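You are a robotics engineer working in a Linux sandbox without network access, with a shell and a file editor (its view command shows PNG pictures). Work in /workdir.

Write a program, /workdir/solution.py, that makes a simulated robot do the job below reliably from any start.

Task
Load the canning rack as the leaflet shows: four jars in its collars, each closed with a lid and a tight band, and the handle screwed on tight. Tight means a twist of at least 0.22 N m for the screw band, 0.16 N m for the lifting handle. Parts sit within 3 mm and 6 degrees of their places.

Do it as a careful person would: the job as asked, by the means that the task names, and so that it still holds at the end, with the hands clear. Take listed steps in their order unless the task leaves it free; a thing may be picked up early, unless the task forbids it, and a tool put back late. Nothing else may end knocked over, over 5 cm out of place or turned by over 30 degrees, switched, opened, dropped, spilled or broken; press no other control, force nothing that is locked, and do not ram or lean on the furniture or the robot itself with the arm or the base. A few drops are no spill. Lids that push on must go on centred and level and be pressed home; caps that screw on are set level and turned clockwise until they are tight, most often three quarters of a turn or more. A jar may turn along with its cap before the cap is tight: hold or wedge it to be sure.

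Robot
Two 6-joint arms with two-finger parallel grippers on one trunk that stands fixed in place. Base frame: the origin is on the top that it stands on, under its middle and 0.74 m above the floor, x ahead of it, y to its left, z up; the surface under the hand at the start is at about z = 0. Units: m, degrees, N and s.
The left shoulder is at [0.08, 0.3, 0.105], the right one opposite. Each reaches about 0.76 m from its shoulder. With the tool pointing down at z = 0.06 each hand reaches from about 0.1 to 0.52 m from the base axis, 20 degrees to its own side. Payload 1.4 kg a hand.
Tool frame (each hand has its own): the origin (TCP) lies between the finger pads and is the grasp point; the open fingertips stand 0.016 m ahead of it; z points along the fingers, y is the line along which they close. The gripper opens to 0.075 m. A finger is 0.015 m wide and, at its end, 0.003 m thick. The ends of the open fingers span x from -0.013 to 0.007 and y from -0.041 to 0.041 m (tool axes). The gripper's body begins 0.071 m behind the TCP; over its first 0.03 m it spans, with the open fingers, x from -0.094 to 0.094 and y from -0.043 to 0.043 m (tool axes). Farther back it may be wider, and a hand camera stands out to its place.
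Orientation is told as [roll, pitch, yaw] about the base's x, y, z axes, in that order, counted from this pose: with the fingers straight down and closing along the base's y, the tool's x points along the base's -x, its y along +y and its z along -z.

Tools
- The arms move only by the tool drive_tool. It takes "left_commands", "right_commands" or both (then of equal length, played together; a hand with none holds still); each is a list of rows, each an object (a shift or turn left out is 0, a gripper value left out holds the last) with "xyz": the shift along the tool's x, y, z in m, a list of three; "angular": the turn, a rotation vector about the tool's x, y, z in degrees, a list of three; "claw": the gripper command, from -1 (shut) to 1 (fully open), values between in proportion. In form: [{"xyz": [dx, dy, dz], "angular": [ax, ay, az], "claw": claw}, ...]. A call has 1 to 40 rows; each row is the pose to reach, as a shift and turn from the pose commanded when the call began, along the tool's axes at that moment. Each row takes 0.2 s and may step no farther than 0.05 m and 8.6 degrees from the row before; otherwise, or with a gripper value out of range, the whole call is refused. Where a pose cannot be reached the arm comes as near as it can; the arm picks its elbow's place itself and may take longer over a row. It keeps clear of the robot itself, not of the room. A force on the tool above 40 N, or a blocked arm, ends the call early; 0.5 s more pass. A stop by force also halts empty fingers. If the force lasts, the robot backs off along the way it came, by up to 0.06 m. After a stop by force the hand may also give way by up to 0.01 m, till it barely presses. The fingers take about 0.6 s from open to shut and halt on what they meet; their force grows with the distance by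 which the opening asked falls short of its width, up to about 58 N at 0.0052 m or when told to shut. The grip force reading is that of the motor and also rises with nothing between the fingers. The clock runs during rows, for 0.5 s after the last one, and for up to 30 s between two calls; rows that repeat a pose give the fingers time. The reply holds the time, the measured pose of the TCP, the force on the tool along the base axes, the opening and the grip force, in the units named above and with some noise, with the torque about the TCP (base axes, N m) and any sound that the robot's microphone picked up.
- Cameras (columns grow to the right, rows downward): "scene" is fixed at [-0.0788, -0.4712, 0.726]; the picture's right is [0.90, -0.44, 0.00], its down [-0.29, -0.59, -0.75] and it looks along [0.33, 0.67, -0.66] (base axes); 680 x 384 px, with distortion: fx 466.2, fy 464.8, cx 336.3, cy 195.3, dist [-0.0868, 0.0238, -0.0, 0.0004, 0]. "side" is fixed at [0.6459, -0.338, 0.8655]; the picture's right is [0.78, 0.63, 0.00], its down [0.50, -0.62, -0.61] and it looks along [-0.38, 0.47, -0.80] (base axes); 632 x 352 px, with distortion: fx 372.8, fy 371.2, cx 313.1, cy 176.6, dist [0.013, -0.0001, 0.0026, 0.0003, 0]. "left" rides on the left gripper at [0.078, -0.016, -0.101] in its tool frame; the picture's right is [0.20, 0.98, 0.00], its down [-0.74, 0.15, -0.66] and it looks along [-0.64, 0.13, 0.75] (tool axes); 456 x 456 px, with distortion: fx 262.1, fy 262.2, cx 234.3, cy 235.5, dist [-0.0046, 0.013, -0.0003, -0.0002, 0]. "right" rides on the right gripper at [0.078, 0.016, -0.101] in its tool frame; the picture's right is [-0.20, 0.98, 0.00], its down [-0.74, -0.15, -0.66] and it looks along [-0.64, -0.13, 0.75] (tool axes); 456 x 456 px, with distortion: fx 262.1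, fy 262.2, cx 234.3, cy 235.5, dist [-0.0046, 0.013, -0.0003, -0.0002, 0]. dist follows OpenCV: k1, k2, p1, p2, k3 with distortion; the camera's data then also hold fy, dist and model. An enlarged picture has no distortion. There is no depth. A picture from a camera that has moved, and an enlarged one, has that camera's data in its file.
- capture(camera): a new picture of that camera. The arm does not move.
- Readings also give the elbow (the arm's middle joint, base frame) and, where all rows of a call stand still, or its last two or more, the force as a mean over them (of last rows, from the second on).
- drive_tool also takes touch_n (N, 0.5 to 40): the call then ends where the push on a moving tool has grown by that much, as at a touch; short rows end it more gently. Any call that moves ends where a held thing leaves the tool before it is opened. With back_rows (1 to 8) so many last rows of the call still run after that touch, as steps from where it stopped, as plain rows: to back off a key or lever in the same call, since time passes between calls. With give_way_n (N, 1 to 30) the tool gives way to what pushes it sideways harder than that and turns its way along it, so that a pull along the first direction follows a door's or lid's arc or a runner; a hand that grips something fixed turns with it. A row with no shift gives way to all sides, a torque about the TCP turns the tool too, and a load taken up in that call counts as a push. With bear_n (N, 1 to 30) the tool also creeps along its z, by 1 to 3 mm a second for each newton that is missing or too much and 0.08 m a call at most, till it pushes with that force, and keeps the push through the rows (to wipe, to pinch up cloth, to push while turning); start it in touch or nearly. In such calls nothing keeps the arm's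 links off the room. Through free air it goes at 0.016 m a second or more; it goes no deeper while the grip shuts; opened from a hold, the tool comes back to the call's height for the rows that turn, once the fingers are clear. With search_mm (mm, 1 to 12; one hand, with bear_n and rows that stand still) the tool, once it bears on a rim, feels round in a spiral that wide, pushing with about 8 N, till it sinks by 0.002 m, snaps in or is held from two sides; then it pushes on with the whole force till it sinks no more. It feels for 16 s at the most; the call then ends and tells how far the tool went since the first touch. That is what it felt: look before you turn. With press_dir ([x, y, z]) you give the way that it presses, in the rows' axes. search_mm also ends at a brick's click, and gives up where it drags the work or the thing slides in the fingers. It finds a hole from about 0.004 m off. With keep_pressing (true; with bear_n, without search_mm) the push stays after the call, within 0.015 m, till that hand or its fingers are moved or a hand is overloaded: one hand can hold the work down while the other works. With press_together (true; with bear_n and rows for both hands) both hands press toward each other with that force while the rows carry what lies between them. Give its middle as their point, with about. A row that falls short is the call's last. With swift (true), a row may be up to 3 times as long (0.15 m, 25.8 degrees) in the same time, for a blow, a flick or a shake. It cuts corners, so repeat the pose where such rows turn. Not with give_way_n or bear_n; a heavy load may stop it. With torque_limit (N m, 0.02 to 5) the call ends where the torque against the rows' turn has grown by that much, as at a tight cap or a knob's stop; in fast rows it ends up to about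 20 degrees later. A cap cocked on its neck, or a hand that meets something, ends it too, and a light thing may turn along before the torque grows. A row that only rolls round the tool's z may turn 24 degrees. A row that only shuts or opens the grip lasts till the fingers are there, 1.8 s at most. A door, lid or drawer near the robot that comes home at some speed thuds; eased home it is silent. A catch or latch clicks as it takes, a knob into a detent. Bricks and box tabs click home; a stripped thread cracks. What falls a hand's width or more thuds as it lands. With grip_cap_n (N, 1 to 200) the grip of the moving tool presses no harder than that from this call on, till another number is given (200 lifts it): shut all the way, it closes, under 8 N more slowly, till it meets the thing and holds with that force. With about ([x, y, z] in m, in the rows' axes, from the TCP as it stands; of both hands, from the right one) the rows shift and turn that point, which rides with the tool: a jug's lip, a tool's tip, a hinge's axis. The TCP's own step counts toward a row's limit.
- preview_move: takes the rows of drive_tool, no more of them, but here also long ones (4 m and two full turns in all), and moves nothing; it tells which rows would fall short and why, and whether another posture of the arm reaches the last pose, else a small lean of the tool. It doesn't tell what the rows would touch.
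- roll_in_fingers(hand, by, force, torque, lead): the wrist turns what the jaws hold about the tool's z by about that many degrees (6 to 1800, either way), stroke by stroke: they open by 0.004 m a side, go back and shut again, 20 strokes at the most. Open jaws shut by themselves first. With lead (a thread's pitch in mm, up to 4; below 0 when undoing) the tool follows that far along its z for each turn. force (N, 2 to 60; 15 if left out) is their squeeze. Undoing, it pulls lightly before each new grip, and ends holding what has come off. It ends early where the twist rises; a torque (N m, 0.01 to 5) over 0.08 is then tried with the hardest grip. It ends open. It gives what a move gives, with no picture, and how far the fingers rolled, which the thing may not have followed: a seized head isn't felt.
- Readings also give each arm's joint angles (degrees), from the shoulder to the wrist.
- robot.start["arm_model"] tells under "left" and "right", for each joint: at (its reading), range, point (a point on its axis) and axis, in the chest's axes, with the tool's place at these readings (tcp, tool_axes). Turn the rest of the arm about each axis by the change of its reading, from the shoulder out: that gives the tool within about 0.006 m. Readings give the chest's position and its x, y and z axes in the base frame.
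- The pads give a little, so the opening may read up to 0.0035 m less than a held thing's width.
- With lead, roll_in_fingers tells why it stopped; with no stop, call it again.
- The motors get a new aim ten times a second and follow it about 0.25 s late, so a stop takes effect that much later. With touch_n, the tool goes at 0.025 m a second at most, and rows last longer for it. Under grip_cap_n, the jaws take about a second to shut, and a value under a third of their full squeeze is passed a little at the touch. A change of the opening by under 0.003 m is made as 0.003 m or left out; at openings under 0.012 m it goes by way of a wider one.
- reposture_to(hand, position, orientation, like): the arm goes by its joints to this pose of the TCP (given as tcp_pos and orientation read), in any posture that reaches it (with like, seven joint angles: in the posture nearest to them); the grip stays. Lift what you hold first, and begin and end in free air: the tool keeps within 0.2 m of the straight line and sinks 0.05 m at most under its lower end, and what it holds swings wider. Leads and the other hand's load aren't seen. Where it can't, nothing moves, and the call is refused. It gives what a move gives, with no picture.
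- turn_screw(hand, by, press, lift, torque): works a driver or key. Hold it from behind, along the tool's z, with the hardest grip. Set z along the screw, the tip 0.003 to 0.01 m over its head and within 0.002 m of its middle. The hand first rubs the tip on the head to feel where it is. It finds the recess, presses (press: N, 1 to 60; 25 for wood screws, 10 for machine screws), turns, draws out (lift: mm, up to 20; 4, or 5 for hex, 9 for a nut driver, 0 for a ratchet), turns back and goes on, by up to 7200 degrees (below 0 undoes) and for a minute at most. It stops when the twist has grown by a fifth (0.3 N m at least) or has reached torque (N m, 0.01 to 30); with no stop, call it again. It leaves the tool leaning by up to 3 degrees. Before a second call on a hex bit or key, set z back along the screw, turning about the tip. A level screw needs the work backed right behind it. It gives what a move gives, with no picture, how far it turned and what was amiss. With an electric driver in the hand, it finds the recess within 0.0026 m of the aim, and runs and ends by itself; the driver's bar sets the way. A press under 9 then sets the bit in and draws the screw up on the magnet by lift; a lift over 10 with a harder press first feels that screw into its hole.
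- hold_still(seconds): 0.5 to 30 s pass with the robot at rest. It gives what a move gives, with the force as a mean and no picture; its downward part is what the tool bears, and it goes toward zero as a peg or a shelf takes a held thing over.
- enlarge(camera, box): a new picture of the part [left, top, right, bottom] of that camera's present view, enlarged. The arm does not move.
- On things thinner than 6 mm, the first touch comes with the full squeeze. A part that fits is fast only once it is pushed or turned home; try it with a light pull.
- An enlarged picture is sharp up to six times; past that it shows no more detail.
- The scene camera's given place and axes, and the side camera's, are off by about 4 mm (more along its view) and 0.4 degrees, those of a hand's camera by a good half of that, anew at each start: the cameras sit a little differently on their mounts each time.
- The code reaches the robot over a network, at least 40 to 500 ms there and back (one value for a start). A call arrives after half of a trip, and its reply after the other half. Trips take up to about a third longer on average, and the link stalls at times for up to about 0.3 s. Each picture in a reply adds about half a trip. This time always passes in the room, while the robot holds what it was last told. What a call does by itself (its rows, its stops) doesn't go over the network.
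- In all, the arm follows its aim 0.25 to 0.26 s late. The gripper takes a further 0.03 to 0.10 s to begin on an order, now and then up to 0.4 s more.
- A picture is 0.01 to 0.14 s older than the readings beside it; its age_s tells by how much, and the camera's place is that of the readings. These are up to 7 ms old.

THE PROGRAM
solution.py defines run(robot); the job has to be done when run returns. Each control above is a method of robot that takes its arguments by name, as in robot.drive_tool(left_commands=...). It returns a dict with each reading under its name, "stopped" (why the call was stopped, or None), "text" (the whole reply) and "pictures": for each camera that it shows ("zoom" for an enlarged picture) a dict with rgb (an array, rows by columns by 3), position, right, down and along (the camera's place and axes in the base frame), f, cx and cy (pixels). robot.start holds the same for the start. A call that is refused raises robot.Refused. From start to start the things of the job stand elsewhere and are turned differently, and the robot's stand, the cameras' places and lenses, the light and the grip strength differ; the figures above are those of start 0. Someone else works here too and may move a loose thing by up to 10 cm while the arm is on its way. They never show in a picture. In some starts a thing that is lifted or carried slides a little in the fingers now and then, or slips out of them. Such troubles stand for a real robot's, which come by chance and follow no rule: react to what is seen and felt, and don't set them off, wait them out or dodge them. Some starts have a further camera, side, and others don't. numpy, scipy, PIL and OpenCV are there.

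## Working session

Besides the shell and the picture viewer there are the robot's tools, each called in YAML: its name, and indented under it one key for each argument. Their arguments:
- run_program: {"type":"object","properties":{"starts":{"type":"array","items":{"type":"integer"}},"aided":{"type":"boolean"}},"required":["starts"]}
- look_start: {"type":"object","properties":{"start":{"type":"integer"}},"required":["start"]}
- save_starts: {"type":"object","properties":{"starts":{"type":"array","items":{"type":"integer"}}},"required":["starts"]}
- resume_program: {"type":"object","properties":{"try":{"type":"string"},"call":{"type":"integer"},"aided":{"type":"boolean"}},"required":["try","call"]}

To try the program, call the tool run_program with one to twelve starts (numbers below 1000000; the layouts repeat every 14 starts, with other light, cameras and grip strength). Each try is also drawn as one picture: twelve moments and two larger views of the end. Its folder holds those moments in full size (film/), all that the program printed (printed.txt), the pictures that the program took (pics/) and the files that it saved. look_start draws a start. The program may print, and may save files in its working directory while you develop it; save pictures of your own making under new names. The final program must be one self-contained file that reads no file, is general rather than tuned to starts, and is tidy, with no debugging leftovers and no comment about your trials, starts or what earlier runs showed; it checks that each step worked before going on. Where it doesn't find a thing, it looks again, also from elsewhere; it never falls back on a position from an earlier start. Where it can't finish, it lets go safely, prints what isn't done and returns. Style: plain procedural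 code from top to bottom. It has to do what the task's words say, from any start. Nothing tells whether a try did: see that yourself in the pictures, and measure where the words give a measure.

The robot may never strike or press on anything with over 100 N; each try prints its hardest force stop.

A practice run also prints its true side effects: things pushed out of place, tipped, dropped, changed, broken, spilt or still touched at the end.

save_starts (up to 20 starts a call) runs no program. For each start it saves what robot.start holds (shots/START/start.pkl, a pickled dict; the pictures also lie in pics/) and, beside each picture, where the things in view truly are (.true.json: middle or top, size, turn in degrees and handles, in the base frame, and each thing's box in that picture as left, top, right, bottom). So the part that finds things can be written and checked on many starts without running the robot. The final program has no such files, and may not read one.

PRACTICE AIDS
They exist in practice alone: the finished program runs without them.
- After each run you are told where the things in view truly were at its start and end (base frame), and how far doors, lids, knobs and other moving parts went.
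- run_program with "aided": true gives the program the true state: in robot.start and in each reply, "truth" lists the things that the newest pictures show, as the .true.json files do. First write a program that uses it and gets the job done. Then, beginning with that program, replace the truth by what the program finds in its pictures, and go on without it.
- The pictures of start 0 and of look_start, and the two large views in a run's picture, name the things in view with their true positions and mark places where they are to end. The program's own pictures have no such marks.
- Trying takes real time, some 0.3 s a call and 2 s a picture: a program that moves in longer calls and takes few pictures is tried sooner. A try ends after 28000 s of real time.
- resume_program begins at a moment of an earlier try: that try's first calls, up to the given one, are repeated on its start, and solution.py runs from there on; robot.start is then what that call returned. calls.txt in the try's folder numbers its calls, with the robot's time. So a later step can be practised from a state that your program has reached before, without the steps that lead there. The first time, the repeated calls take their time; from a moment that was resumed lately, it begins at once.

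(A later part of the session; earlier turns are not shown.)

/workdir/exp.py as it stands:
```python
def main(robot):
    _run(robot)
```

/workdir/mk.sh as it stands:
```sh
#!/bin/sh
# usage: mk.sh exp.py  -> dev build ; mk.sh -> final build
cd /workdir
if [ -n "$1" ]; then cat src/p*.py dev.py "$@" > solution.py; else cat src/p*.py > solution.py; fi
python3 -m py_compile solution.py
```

```bash
cd /workdir; cat src/p7b_pass.py src/p8_screw.py src/p9_run.py
```

```text
# ---------------------------------------------------------------- passing a part from hand to hand

def righted(part):
    """A part that may be upside down, told by its own foot and axis."""
    if not part["kind"].startswith("upturned"):
        return part
    kind = TURNED[part["kind"]]
    return {**part, "kind": kind, "place": part["place"] + part["axis"] * HEIGHT[kind], "axis": -part["axis"]}


def end_of(part):
    """The name of the grip that holds a part by its upper end."""
    return "knob" if part["kind"] == "handle" else part["kind"]


def end_grip(part, toward):
    """The pose whose fingers lie along a part's axis and hold its upper end, with the camera on the side toward."""
    grip = GRIPS[end_of(part)]
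    y = unit(np.cross(-part["axis"], toward))
    axes = np.stack([np.cross(y, -part["axis"]), y, -part["axis"]], 1)
    return part["place"] + part["axis"] * grip["height"] - axes @ [-0.003, 0, min(grip["ahead"], 0.007)], axes


def end_grips(held):
    """The other hand's grips on a held part's upper end that keep clear of the holding hand, in that hand's frame."""
    giving, taking = (np.concatenate([hand_balls(hand, GRIPS[grip]["opening"]) for hand in HANDS])
                      for grip in (held["grip"], end_of(held)))
    toward, spins = (-UP, [0, 35, -35, 70, -70]) if held["kind"] == "handle" else ([0, 1, 0], [0, 180])
    grips = [end_grip(held, end_grip(held, toward)[1] @ turn(UP * spin)[:, 0]) for spin in np.radians(spins)]
    return [grip for grip in grips if ball_gap(giving, np.c_[grip[0] + taking[:, :3] @ grip[1].T, taking[:, 3]]) > 0.008]


def backed(pose, by):
    return pose[0] - by * pose[1][:, 2], pose[1]


def meeting(world, giver, taker):
    """The two hands' poses for passing a part, where both arms have the most room."""
    held = righted(giver["held"])
    grips, balls = end_grips(held), hand_balls(taker["hand"], GRIPS[end_of(held)]["opening"])
    choices = []
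    for x, y, z, heading, lean, twist, first in product((0.22, 0.3, 0.38), (-0.07, 0, 0.07), (0.2, 0.26), (30, 55, 80, 105),
                                                        (35, 55, 75, 95), range(60, 301, 30), grips[:1]):
        axes = tool_axes(-SIDE[taker["hand"]] * np.radians(heading), np.radians(lean)) @ turn(UP * np.radians(twist))
        pose = compose((np.array([x, y, z]), axes), invert(first))
        room = joint_room(joints_for(giver, pose))
        for grip in grips * bool(room > 0.1):
            choices.append((min(room, joint_room(joints_for(taker, compose(pose, grip)))), pose, compose(pose, grip)))
    obstacles = [obstacles_for(world, arm, parked=True) for arm in (giver, taker)]

    def cost(choice):
        joints = [[joints_for(arm, backed(pose, by)) for by in (0, 0.06)] for arm, pose in zip((giver, taker), choice[1:])]
        giving, taking = arm_balls(giver, joints[0][0], tool_balls(giver)), arm_balls(taker, joints[1][0], balls)
        links = min(ball_gap(giving[-9:], taking), ball_gap(giving, taking[-9:]))
        lowest = min((each[:-8, 2] - each[:-8, 3]).min() for each in (giving, taking))
        return (crowding(world, obstacles[0], giving) + crowding(world, obstacles[1], taking) + 100 * max(0.03 - links, 0)
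                + 100 * max(0.1 - lowest, 0) + 10 * max(0.4 - min(map(joint_room, joints[0] + joints[1])), 0))

    best = min(sorted(choices, key=lambda choice: -choice[0])[:80], key=cost, default=None)
    if best is None or cost(best) > 6:
        raise RuntimeError(f"the hands have no room to pass the {held['kind']}")
    return best[1:]


def hand_over(world, giver, taker):
    """Pass the held part to the other hand, which takes its upper end. Returns whether that hand has it."""
    poses, end = meeting(world, giver, taker), end_of(righted(giver["held"]))
    grip = GRIPS[end]
    travel(world, giver, poses[0])
    for _ in range(3):
        if not holds(giver):
            let_slip(world, giver)
            return False
        part = righted(moved_part(tcp_pose(giver), giver["held"]))
        pose = end_grip(part, poses[1][1][:, 0])
        go_to(world, taker, backed(pose, 0.07), grip["opening"])
        slide(taker, backed(pose, 0.042))
        view = look_at(taker, part["place"] + grip["height"] * part["axis"], 0.045)
        seen = fit_part(view, {**part, "kind": end}, pose[1].T[:2], depth=end != "knob", doubt=0.01)
        part = {**seen, "kind": part["kind"]} if seen["score"] > 0.25 else part
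        pose = end_grip(part, pose[1][:, 0])
        settle(taker, backed(pose, 0.042))
        if creep(taker, pose, pose[1][:, 2], 0) < 0.006:
            settle(taker, pose, 0.001, 2)
            set_fingers(taker, 0, grip_cap_n=grip["force"])
        if holds(taker, end):
            set_fingers(giver, GRIPS[giver["held"]["grip"]]["opening"] + 0.01)
            giver["held"], taker["held"] = None, {**held_by(pose, part, end), "level": TOOL_DOWN}
            slide(giver, backed(tcp_pose(giver), 0.06))
            return True
        set_fingers(taker, grip["opening"])
        slide(taker, backed(pose, 0.07))
    set_aside(world, giver, giver)
    return False


def turn_over(world, giver):
    """Pass a part that was picked up upside down to the other hand, which sets it down the right way up."""
    taker = other_arm(world, giver)
    if hand_over(world, giver, taker):
        set_aside(world, taker, nearer_arm(world, world["rack"][0]))


# ---------------------------------------------------------------- screwing

# For each thread: the grip, the opening between strokes, the TCP's height over the part's foot, and the pitch.
THREADS = {"band": {"grip": "band", "opening": 0.068, "height": 0.016, "pitch": 0.004},
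           "handle": {"grip": "knob", "opening": 0.046, "height": 0.098, "pitch": 0.00125}}


def turning_range(world, arm, centre, opening):
    """The yaws from and to which the upright hand can turn clockwise about a point in one stroke."""
    obstacles, balls = obstacles_for(world, arm, centre, parked=True), hand_balls(arm["hand"], opening)
    yaws = bearing(arm["hand"], centre)[0] + np.radians(np.arange(130, -131, -5))
    good = []
    for yaw in yaws:
        q = joints_for(arm, (centre, tool_axes(yaw)))
        near, _, _, hemmed = gaps(world, obstacles, arm_balls(arm, q, balls))
        good.append(joint_room(q) > 0.06 and near > 0.004 and hemmed > 0)
    labels, count = ndimage.label(good)
    run = yaws[labels == 1 + np.argmax(np.bincount(labels)[1:])] if count else yaws[:1]
    return run[0], run[-1]


def turner_for(world, centre, opening):
    """The arm with the longest stroke about a point, and that stroke's first and last yaw."""
    arm, first, last = max(((arm, *turning_range(world, arm, centre, opening)) for arm in world["arms"].values()),
                           key=lambda choice: choice[1] - choice[2] - bearing(choice[0]["hand"], centre)[1])
    if first - last < np.radians(35):
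        raise RuntimeError("no hand has room to turn at the rack")
    return arm, first, last


def yaw_now(arm):
    """The hand's yaw, counted so that it does not jump within the wrist's range."""
    position, axes = tcp_pose(arm)
    direction = bearing(arm["hand"], position)[0]
    return direction + wrap(np.arctan2(-axes[0, 1], axes[1, 1]) - direction)


def turn_about(arm, centre, yaw, step=7.0, **options):
    """Turn the hand about the vertical through centre to this yaw. Returns why it stopped, or None."""
    start, (position, axes) = read_pose(arm["reply"], arm["hand"]), tcp_pose(arm)
    angle = yaw - yaw_now(arm)
    spins = [turn(UP * each) for each in np.linspace(0, angle, min(int(abs(np.degrees(angle)) / step) + 2, 41))[1:]]
    poses = [(centre + spin @ (position - centre), spin @ axes) for spin in spins]
    return drive(arm, [row_to(start, forward(arm["hand"], joints_for(arm, pose))) for pose in poses], **options)


def pushing(arm, pose, force):
    """The pose to command so that the soft joints, held at this pose, push with that force."""
    q = joints_for(arm, pose)
    tip = forward(arm["hand"], q)[0]
    torques = np.array([(forward(arm["hand"], q + 1e-5 * joint)[0] - tip) @ force / 1e-5 for joint in np.eye(6)])
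    return forward(arm["hand"], q + torques / JOINT_STIFFNESS)


def wedge_and_turn(arm, angle):
    """Turn the gripped band while its jar is pressed down and wedged sideways in the collar.

    Returns in how many quarters of the turn the band bore a firm twist.
    """
    position, axes = tcp_pose(arm)

    def command(spin, side):
        turned = turn(-UP * spin) @ axes
        return pushing(arm, (position, turned), turned[:, 0] * side)

    drive(arm, [{}] * 6, bear_n=30)
    stages = [(0, 0)] + [(spin, 5) for spin in np.linspace(0, angle, 5)] + [(angle, 0)]
    twists = []
    for before, after in zip(stages, stages[1:]):
        rows = [row_to(command(*before), command(*stage)) for stage in np.linspace(before, after, 6)[1:]]
        if drive(arm, rows, bear_n=30 if after[1] else 15):
            break
        twists.append(reading(arm, "moment")[2])
    drive(arm, [{}] * 6, bear_n=2)
    return sum(twist > 0.15 for twist in twists[1:5])


def straddle(world, kind, foot_of):
    """Bring an open hand down round a part that was set on its thread; foot_of() tells where that is.

    Returns the arm, the first and last yaw of its stroke, and the part as seen.
    """
    thread = THREADS[kind]
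    for _ in range(3):
        arm, first, last = turner_for(world, foot_of() + UP * thread["height"], thread["opening"])
        above, hover = way_up(arm, (foot_of() + UP * thread["height"], tool_axes(first)), kind)
        travel(world, arm, hover, thread["opening"])
        seen = sight_on_thread(arm, upright(kind, foot_of()), True)
        if seen["score"] > 0.3:
            slide(arm, above or hover)
            lower(arm, (seen["place"] + UP * (thread["height"] + 0.002), tool_axes(first)), 0.025)
            return arm, first, last, seen
        find_rack_again(world, arm)
    raise RuntimeError(f"the {kind} is not to be seen on its thread")


def sight_on_thread(arm, part, from_afar=False):
    """The part on its thread as a new look has it; of a band close by, the height is measured too."""
    view = look_at(arm, part["place"] + UP * 0.9 * THREADS[part["kind"]]["height"], 0.045)
    if part["kind"] == "band":
        return fit_part(view, part, depth=not from_afar)
    return fit_knob(view, part, np.eye(3)[:2], 0.01 if from_afar else 0.004)


def screw_down(arm, first, last, part, turned=0.0):
    """Run a part down its thread stroke by stroke, tighten it, and leave it."""
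    kind, thread = part["kind"], THREADS[part["kind"]]
    per_metre = 2 * np.pi / thread["pitch"]
    needed = THREAD_TRAVEL * per_metre + np.radians(80)
    stopped, firm, tight = None, 0, False
    for _ in range(int(2 * needed / (first - last)) + 8):
        part = sight_on_thread(arm, part)
        height = part["place"][2] - SEAT[kind]
        if part["score"] < 0.25:
            break
        settle(arm, (part["place"] + UP * (thread["height"] + 0.002 - 0.6 * np.clip(height, 0, THREAD_TRAVEL)), tool_axes(first)))
        if kind == "band" and height > 0.002:  # the thread may take some turning to catch
            needed = max(needed, turned + height * per_metre + np.radians(130))
        seated = height < 0.0025 and (turned > needed or bool(stopped))
        set_fingers(arm, 0, grip_cap_n=200 if seated else 25)
        if not holds(arm, thread["grip"]):
            break
        start = yaw_now(arm)
        if seated and kind == "band":
            firm += wedge_and_turn(arm, min(first - last, np.radians(48)))
            tight = firm >= 3
        else:
            drive(arm, [{}] * 3, bear_n=12)
            if kind == "band":
                turn_about(arm, part["place"], max(last, first - max(needed + 0.2 - turned, 2)), bear_n=12)
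            elif seated:
                tight = bool(turn_about(arm, part["place"], max(last, first - np.radians(80)), 2.5, bear_n=12, torque_limit=0.28))
            else:
                stopped = turn_about(arm, part["place"], last, bear_n=12, torque_limit=0.16)
        stroke = start - yaw_now(arm)
        turned += stroke
        set_fingers(arm, thread["opening"])
        if tight:
            break
        turn_about(arm, part["place"], first, 7.8)
        part["place"] = at_height(part["place"], SEAT[kind] + max(height - stroke / per_metre, 0))
    set_fingers(arm, thread["opening"])
    rise(arm, kind)
    if not tight:
        raise RuntimeError(f"the {kind} would not screw down tight")


def screw_band(world, slot):
    screw_down(*straddle(world, "band", lambda: set_down_place(world, slot, "band")))
    world["tight"].add(slot)


# ---------------------------------------------------------------- the handle

def shaft_grip(world, arm, handle):
    """The least cost of gripping the lying handle by its shaft, and the pose for that."""
    obstacles = obstacles_for(world, arm, middle_of(handle), parked=True)
    along = unit(handle["axis"] * [1, 1, 0])
    fingers = hand_balls(arm["hand"], GRIPS["handle"]["width"])
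    choices = [(np.inf, None)]
    for way, lean, tilt in product((0, 180), (0, 12, -12, 24, -24, 34), (0, 10, -10, 20, -20)):
        axes = turn(along * np.radians(tilt)) @ tool_axes(np.arctan2(along[1], along[0]) + np.radians(way), np.radians(lean))
        pose = grip_pose(handle, axes)
        held = held_by(pose, handle)
        if ball_gap(fingers, part_balls(held)[[0, -1]]) > 0 and end_grips(held):
            choices.append((pose_cost(world, arm, obstacles, pose, held) + (lean / 25) ** 2 + (tilt / 14) ** 2, pose))
    return min(choices, key=lambda choice: choice[0])


def with_socket_at(arm, point, yaw):
    """The most upright pose that the arm reaches with the held handle's socket at a point, or None."""
    axes = turn(np.cross(tool_axes(yaw) @ arm["held"]["axis"], UP)) @ tool_axes(yaw)
    direction = bearing(arm["hand"], point)[0]
    leaning = [turn(lean * np.array([np.sin(direction), -np.cos(direction), 0])) @ axes for lean in np.radians(np.arange(0, 31, 2))]
    return next((pose for pose in ((point - each @ arm["held"]["place"], each) for each in leaning) if reaches(arm, pose, 0.05)), None)


def way_to_stud(arm, stud, yaws):
    """The poses down to the stud at the first of these yaws that allows them all, the last one upright."""
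    for yaw in yaws:
        way = [with_socket_at(arm, at_height(stud, z), yaw) for z in (0.088, 0.075, 0.06, 0.045, 0.03, SEAT["handle"] + THREAD_TRAVEL)]
        if all(way) and (way[-2][1] @ arm["held"]["axis"])[2] > 0.999:
            return way, yaw
    raise RuntimeError("the stud is out of reach")


def sits_on_stud(world, arm, pose):
    """Whether the held handle has sunk to this pose and its socket is seen right over the stud."""
    view = look_at(arm, world["rack"][0], 0.045)
    track_stud(world, view)
    seat = at_height(world["rack"][0], SEAT["handle"] + THREAD_TRAVEL)
    places = level_grid(seat, 0.01, 0.0005).reshape(-1, 3)
    scores = outline_score({**view, "held": None}, "socket", places, UP, 1.5)
    return tcp_pose(arm)[0][2] < pose[0][2] + 0.004 and scores.max() > 0.25 and apart(places[scores.argmax()], seat) < 0.0018


def put_on_stud(world, arm, first, last):
    """Set the handle, held by its knob, on the stud. Returns whether it sits there."""
    for _ in range(4):
        way, yaw = way_to_stud(arm, world["rack"][0], np.arange(first, last + 0.5, -0.2))
        if travel(world, arm, way[0]) or not holds(arm):
            break
        measure_held(arm)
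        if not track_rack(world, look(arm)):
            find_rack_again(world, arm)
            continue
        way, yaw = way_to_stud(arm, world["rack"][0], np.arange(yaw, last + 0.5, -0.2))
        follow(arm, [joints_for(arm, pose) for pose in way[:4]], 0.012)
        measure_held(arm)
        track_stud(world, look_at(arm, world["rack"][0], 0.045))
        way, yaw = way_to_stud(arm, world["rack"][0], np.arange(yaw, last + 0.5, -0.2))
        lower(arm, way[-1], 0.012)
        if holds(arm) and sits_on_stud(world, arm, way[-1]):
            return True
        if holds(arm) and feel_home(arm, way[-1]) < 0.004 and sits_on_stud(world, arm, way[-1]):
            return True
        follow(arm, [joints_for(arm, pose) for pose in [raised(tcp_pose(arm), 0.015)] + way[-3::-1]], 0.015)
    if holds(arm):
        set_aside(world, arm, other_arm(world, arm))
    else:
        let_slip(world, arm)
    return False


def mount_handle(world):
    """Do the next thing that brings the handle on to the stud and makes it tight."""
    thread = THREADS["handle"]
    if world["handle_on"]:
        screw_down(*straddle(world, "handle", lambda: at_height(world["rack"][0], SEAT["handle"] + THREAD_TRAVEL / 2)))
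        world["tight"].add("handle")
        return
    handles = loose_parts(world, "handle", 1)
    if not handles:
        raise RuntimeError("the handle was not found")
    grips = {hand: shaft_grip(world, arm, handles[0]) for hand, arm in world["arms"].items()}
    plans = []
    for taker in world["arms"].values():
        first, last = turning_range(world, taker, at_height(world["rack"][0], SEAT["handle"] + 0.104), thread["opening"])
        slowness = 8 / (first - last) if first - last > 1 else np.inf
        plans += [(grips[arm["hand"]][0] + slowness + DETOUR["handle"] * (arm is taker), arm, taker, first, last)
                  for arm in world["arms"].values()]
    cost, arm, taker, first, last = min(plans, key=lambda plan: plan[0])
    if cost > 2 * COSTLY:
        forget(world, handles[0])
        raise RuntimeError("the handle or the stud is out of reach")
    if not pick_up(world, arm, handles[0], grips[arm["hand"]][1]):
        return
    if arm is taker:
        set_aside(world, arm, other_arm(world, arm))
    elif hand_over(world, arm, taker) and put_on_stud(world, taker, first, last):
        handle = upright("handle", at_height(world["rack"][0], SEAT["handle"] + THREAD_TRAVEL - thread["pitch"] / 2))
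        world["handle_on"], start = True, yaw_now(taker)
        drive(taker, [{}] * 3, bear_n=8)
        turn_about(taker, handle["place"], last, bear_n=8, torque_limit=0.16)
        taker["held"], turned = None, start - yaw_now(taker)
        set_fingers(taker, thread["opening"])
        turn_about(taker, handle["place"], first, 7.8)
        screw_down(taker, first, last, handle, turned)
        world["tight"].add("handle")


# ---------------------------------------------------------------- the job

def make_world(robot):
    nothing = np.zeros(MAP_GRID.shape[:2])
    return {"arms": make_arms(robot), "rack": None, "calibrated": False, "views": [], "chroma": {}, "parts": [],
            "bare": nothing > 0, "to_tall": nothing, "to_low": nothing, "to_pot": nothing, "walls": (-1, 1), "failed": [],
            "load": ["collar"] * 4, "handle_on": False, "tight": set(), "lost": set()}


def left_to_do(world):
    """What is not done yet, in the leaflet's order."""
    stack = ["collar", "jar", "lid", "band"]
    missing = [kind for kind in stack for top in world["load"] if stack.index(top) < stack.index(kind) and kind != "band"]
    return missing + ["band"] * len({0, 1, 2, 3} - world["tight"]) + ["handle"] * ("handle" not in world["tight"])


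def take_next_step(world):
    kind = left_to_do(world)[0]
    loose = [slot for slot, top in enumerate(world["load"]) if top == "band" and slot not in world["tight"]]
    if not world["calibrated"]:
        get_bearings(world)
    elif loose:
        screw_band(world, loose[0])
    elif kind == "handle":
        mount_handle(world)
    else:
        fill_slot(world, kind)


def free_hands(world):
    """Set down whatever is held, and draw both arms away from the work."""
    for arm in world["arms"].values():
        if arm["held"]:
            set_aside(world, arm, arm)
    for arm in world["arms"].values():
        park(world, arm)


def work(world, troubles):
    """Take step after step. Returns why the job cannot be finished, or None when it is done."""
    failures = 0
    for _ in range(60):
        try:
            if failures:
                free_hands(world)
            take_next_step(world)
            failures = 0
        except troubles as trouble:
            failures += 1
            if failures == 3:
                return str(trouble)
        if not left_to_do(world):
            return None
    return "too many attempts failed"


def run(robot):
    world = make_world(robot)
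    troubles = (RuntimeError, robot.Refused)
    reason = work(world, troubles)
    if reason:
        print(f"Not finished, as {reason}. Still to be fitted: {', '.join(left_to_do(world))}.")
    else:
        print("The rack is loaded: four jars with lids and tight bands, and the handle is tight.")
    try:
        free_hands(world)
    except troubles as trouble:
        print(f"The hands could not be drawn clear, as {trouble}.")
```

```bash
cd /workdir; ./mk.sh; python3 - <<'E'
import ast,re,collections
s=open('solution.py').read(); t=ast.parse(s)
names=[n.name for n in t.body if isinstance(n,ast.FunctionDef)]
for n in t.body:
    if isinstance(n,ast.Assign):
        for x in ast.walk(n.targets[0]):
            if isinstance(x,ast.Name): names.append(x.id)
    if isinstance(n,(ast.Import,ast.ImportFrom)):
        names+= [a.asname or a.name for a in n.names]
use=collections.Counter(x.id for x in ast.walk(t) if isinstance(x,ast.Name) and isinstance(x.ctx,ast.Load))
print('unused',[n for n in names if not use[n]])
for f in t.body:
    if isinstance(f,ast.FunctionDef):
        st={x.id for x in ast.walk(f) if isinstance(x,ast.Name) and isinstance(x.ctx,ast.Store)}|{a.arg for a in f.args.args}
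        ld={x.id for x in ast.walk(f) if isinstance(x,ast.Name) and isinstance(x.ctx,ast.Load)}
        u=st-ld-{'_'}
        if u: print(f.name,u)
E
for f in src/p*.py; do awk -v f=$f 'length>120{print f":"NR": "length}' $f; done | wc -l; python3 -m pyflakes solution.py 2>&1 | head; cat ed.py; grep -n "fixed_view" *.py | grep -v solution | head
```

```text
unused ['fixed_view']
42
python3.13: No module named pyflakes
def sub(f,a,b):
    f='/workdir/'+f; s=open(f).read(); assert s.count(a)==1,(f,s.count(a),a); open(f,'w').write(s.replace(a,b))
def between(f,a,b,new):
    f='/workdir/'+f; s=open(f).read(); i=s.index(a); j=s.index(b,i) if b else len(s); open(f,'w').write(s[:i]+new+s[j:])
lib.py:39:        v=fixed_view(j); read=compose(v['pose'],invert(camera_mount(h,np.zeros(17)))); e=w['arms'][h]['errors']
t40.py:7:    v=fixed_view(j); read=compose(v['pose'],invert(camera_mount('right',np.zeros(17))))
```

```bash
cd /workdir; for f in src/p*.py; do awk -v f=$f 'length>120{print f":"NR": "$0}' $f; done | sed 's#src/##'
```

```text
p0_head.py:72:         "fallen jar": [(0.001, 0.0275, -1, 0.3), (0.005, 0.0255, -1, 0), (0.064, 0.0235, -1, 0.3), (0.0575, 0.0215, -1, 0)],
p2_vision.py:210:     found = np.stack([ndimage.map_coordinates(field[..., k], [pixels[..., 1], pixels[..., 0]], order=1) for k in (0, 1)])
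p2_vision.py:242:             corners.append(outline(view["held"]["kind"], view["held"]["place"], view["held"]["axis"], own["pose"][0])[0])
p2_vision.py:304:     """fit_resting for a part seen from close by, which may prove to be the other way up or, if flat, on another level."""
p2_vision.py:317:     ahead, down, tip = np.mgrid[-0.008:0.009:0.002, -0.004:0.021:0.002, -0.4 * flat:0.4 * flat + 0.01:0.08].reshape(3, -1, 1)
p2_vision.py:320:     scores = outline_score(view, part["kind"], places, axes, 5) - (np.abs(ahead) + np.abs(down) + 0.04 * np.abs(tip))[:, 0]
p2_vision.py:321:     slid = max((fit_part(view, {**part, "place": places[k], "axis": axes[k]}, depth=True, swings=[level] * flat, pivot=height)
p2_vision.py:383:     return np.all([share(view, colours[name], places, np.concatenate([circle(radius, 8) + UP * z for radius, z in rings])) > least
p3_motion.py:80:     corners = [joints_for(arm, (start[0] + part * (pose[0] - start[0]), turn(part * spin) @ start[1])) for part in parts]
p3_motion.py:96:             stopped = drive(arm, [{name: [part * each for each in values] for name, values in row_to(now, aim).items()}] * 2)
p3_motion.py:140:     size = np.clip(arm["lens"][0, 0] * half / (np.asarray(point) - whole["pose"][0]).dot(whole["pose"][1][:, 2]), 40, 220)
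p4_map.py:47:         near = np.linalg.norm(MAP_GRID - at_height(middle_of(part), 0), axis=2) < (0.065 if part["kind"] == "handle" else 0.04)
p4_map.py:98:     sought = [kind for kind in COLOURS if kind.split()[-1] in left_to_do(world) and (kind in UNDER or TURNED[kind] in world["lost"])]
p4_map.py:173:     return np.r_[np.c_[position + balls[:, :3] @ axes.T, balls[:, 3]], [[*motor, 0.048]], np.c_[links, np.full(8, 0.048)]]
p4_map.py:221:     return *((each - radius).min() for each in (np.minimum(to_posts, to_low), map_value(world["to_tall"], hand), to_pot)), hemmed
p4_map.py:250:         points = [centre + turn(UP * angle) @ [0.15, 0, 0] for angle in first + np.linspace(0, sweep, int(abs(sweep) / 0.6) + 2)[1:-1]]
p4_map.py:251:         yield [within_reach(arm, (point, turn(UP * (bearing(arm["hand"], point)[0] - heading)) @ pose[1])) for point in points]
p4_map.py:262:     first, last = (np.clip(q + np.radians([0, -8, -12, 12, 0, 0]), JOINT_LOW + 0.05, JOINT_HIGH - 0.05) for q in (start, goal))
p4_map.py:271:         costs = [crowding(world, obstacles, each) + 20 * max(0.085 - (each[:-8, 2] - each[:-8, 3]).min(), 0) for each in places]
p4_map.py:274:         return np.dot(lengths, 0.5 + np.add(costs[1:], costs[:-1]) / 2 + risks) + 0.3 * max(costs) + 100 * (min(map(joint_room, way)) < 0)
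p6_survey.py:21:     stances += [(swing, [(0.33 + min(swing + 45, 0) / 700, 0.17, 10), (0.28, 0.2, 20), (0.22, 0.22, 30)]) for swing in outer]
p6_survey.py:53:         view["pose"] = compose(true_pose(arm["hand"], arm["errors"], view["read"]), camera_mount(arm["hand"], arm["errors"]))
p6_survey.py:69:         parts = sorted((part for part in world["parts"] if part["kind"].endswith(kind)), key=lambda part: -part["merit"])
p6_survey.py:116:     layers = {top: np.array([outline_score(view, top, row + UP * SEAT[top], UP, 2.0) for row in grid.reshape(67, -1, 3)])
p6_survey.py:139:         travel(world, arm, within_reach(arm, looking_pose(arm, world["rack"][0] + offset, height, lean, 0, np.radians(15))))
p7_carry.py:54:     costs.append(crowding(world, obstacles, arm_balls(arm, way[0], hand_balls(arm["hand"], GRIPS[held["kind"]]["opening"]))))
p7_carry.py:57:     return max(costs) + max(1 - room / 0.2, 0) + 0.1 * abs(way[0][5]) + 5 * apart(above[0], hover[0]) + 2 * failures ** 2
p7_carry.py:64:     poses = [(middle - axes @ middle_of(held), axes) for axes in (turn(UP * (yaw + roll)) @ held["level"] for roll in ROLLS)]
p7b_pass.py:32:     return [grip for grip in grips if ball_gap(giving, np.c_[grip[0] + taking[:, :3] @ grip[1].T, taking[:, 3]]) > 0.008]
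p7b_pass.py:44:     for x, y, z, heading, lean, twist, first in product((0.22, 0.3, 0.38), (-0.07, 0, 0.07), (0.2, 0.26), (30, 55, 80, 105),
p7b_pass.py:54:         joints = [[joints_for(arm, backed(pose, by)) for by in (0, 0.06)] for arm, pose in zip((giver, taker), choice[1:])]
p7b_pass.py:58:         return (crowding(world, obstacles[0], giving) + crowding(world, obstacles[1], taking) + 100 * max(0.03 - links, 0)
p8_screw.py:118:         settle(arm, (part["place"] + UP * (thread["height"] + 0.002 - 0.6 * np.clip(height, 0, THREAD_TRAVEL)), tool_axes(first)))
p8_screw.py:134:                 tight = bool(turn_about(arm, part["place"], max(last, first - np.radians(80)), 2.5, bear_n=12, torque_limit=0.28))
p8_screw.py:164:         axes = turn(along * np.radians(tilt)) @ tool_axes(np.arctan2(along[1], along[0]) + np.radians(way), np.radians(lean))
p8_screw.py:176:     leaning = [turn(lean * np.array([np.sin(direction), -np.cos(direction), 0])) @ axes for lean in np.radians(np.arange(0, 31, 2))]
p8_screw.py:177:     return next((pose for pose in ((point - each @ arm["held"]["place"], each) for each in leaning) if reaches(arm, pose, 0.05)), None)
p8_screw.py:183:         way = [with_socket_at(arm, at_height(stud, z), yaw) for z in (0.088, 0.075, 0.06, 0.045, 0.03, SEAT["handle"] + THREAD_TRAVEL)]
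p8_screw.py:196:     return tcp_pose(arm)[0][2] < pose[0][2] + 0.004 and scores.max() > 0.25 and apart(places[scores.argmax()], seat) < 0.0018
p8_screw.py:240:         first, last = turning_range(world, taker, at_height(world["rack"][0], SEAT["handle"] + 0.104), thread["opening"])
p9_run.py:8:             "bare": nothing > 0, "to_tall": nothing, "to_low": nothing, "to_pot": nothing, "walls": (-1, 1), "failed": [],
p9_run.py:15:     missing = [kind for kind in stack for top in world["load"] if stack.index(top) < stack.index(kind) and kind != "band"]
```

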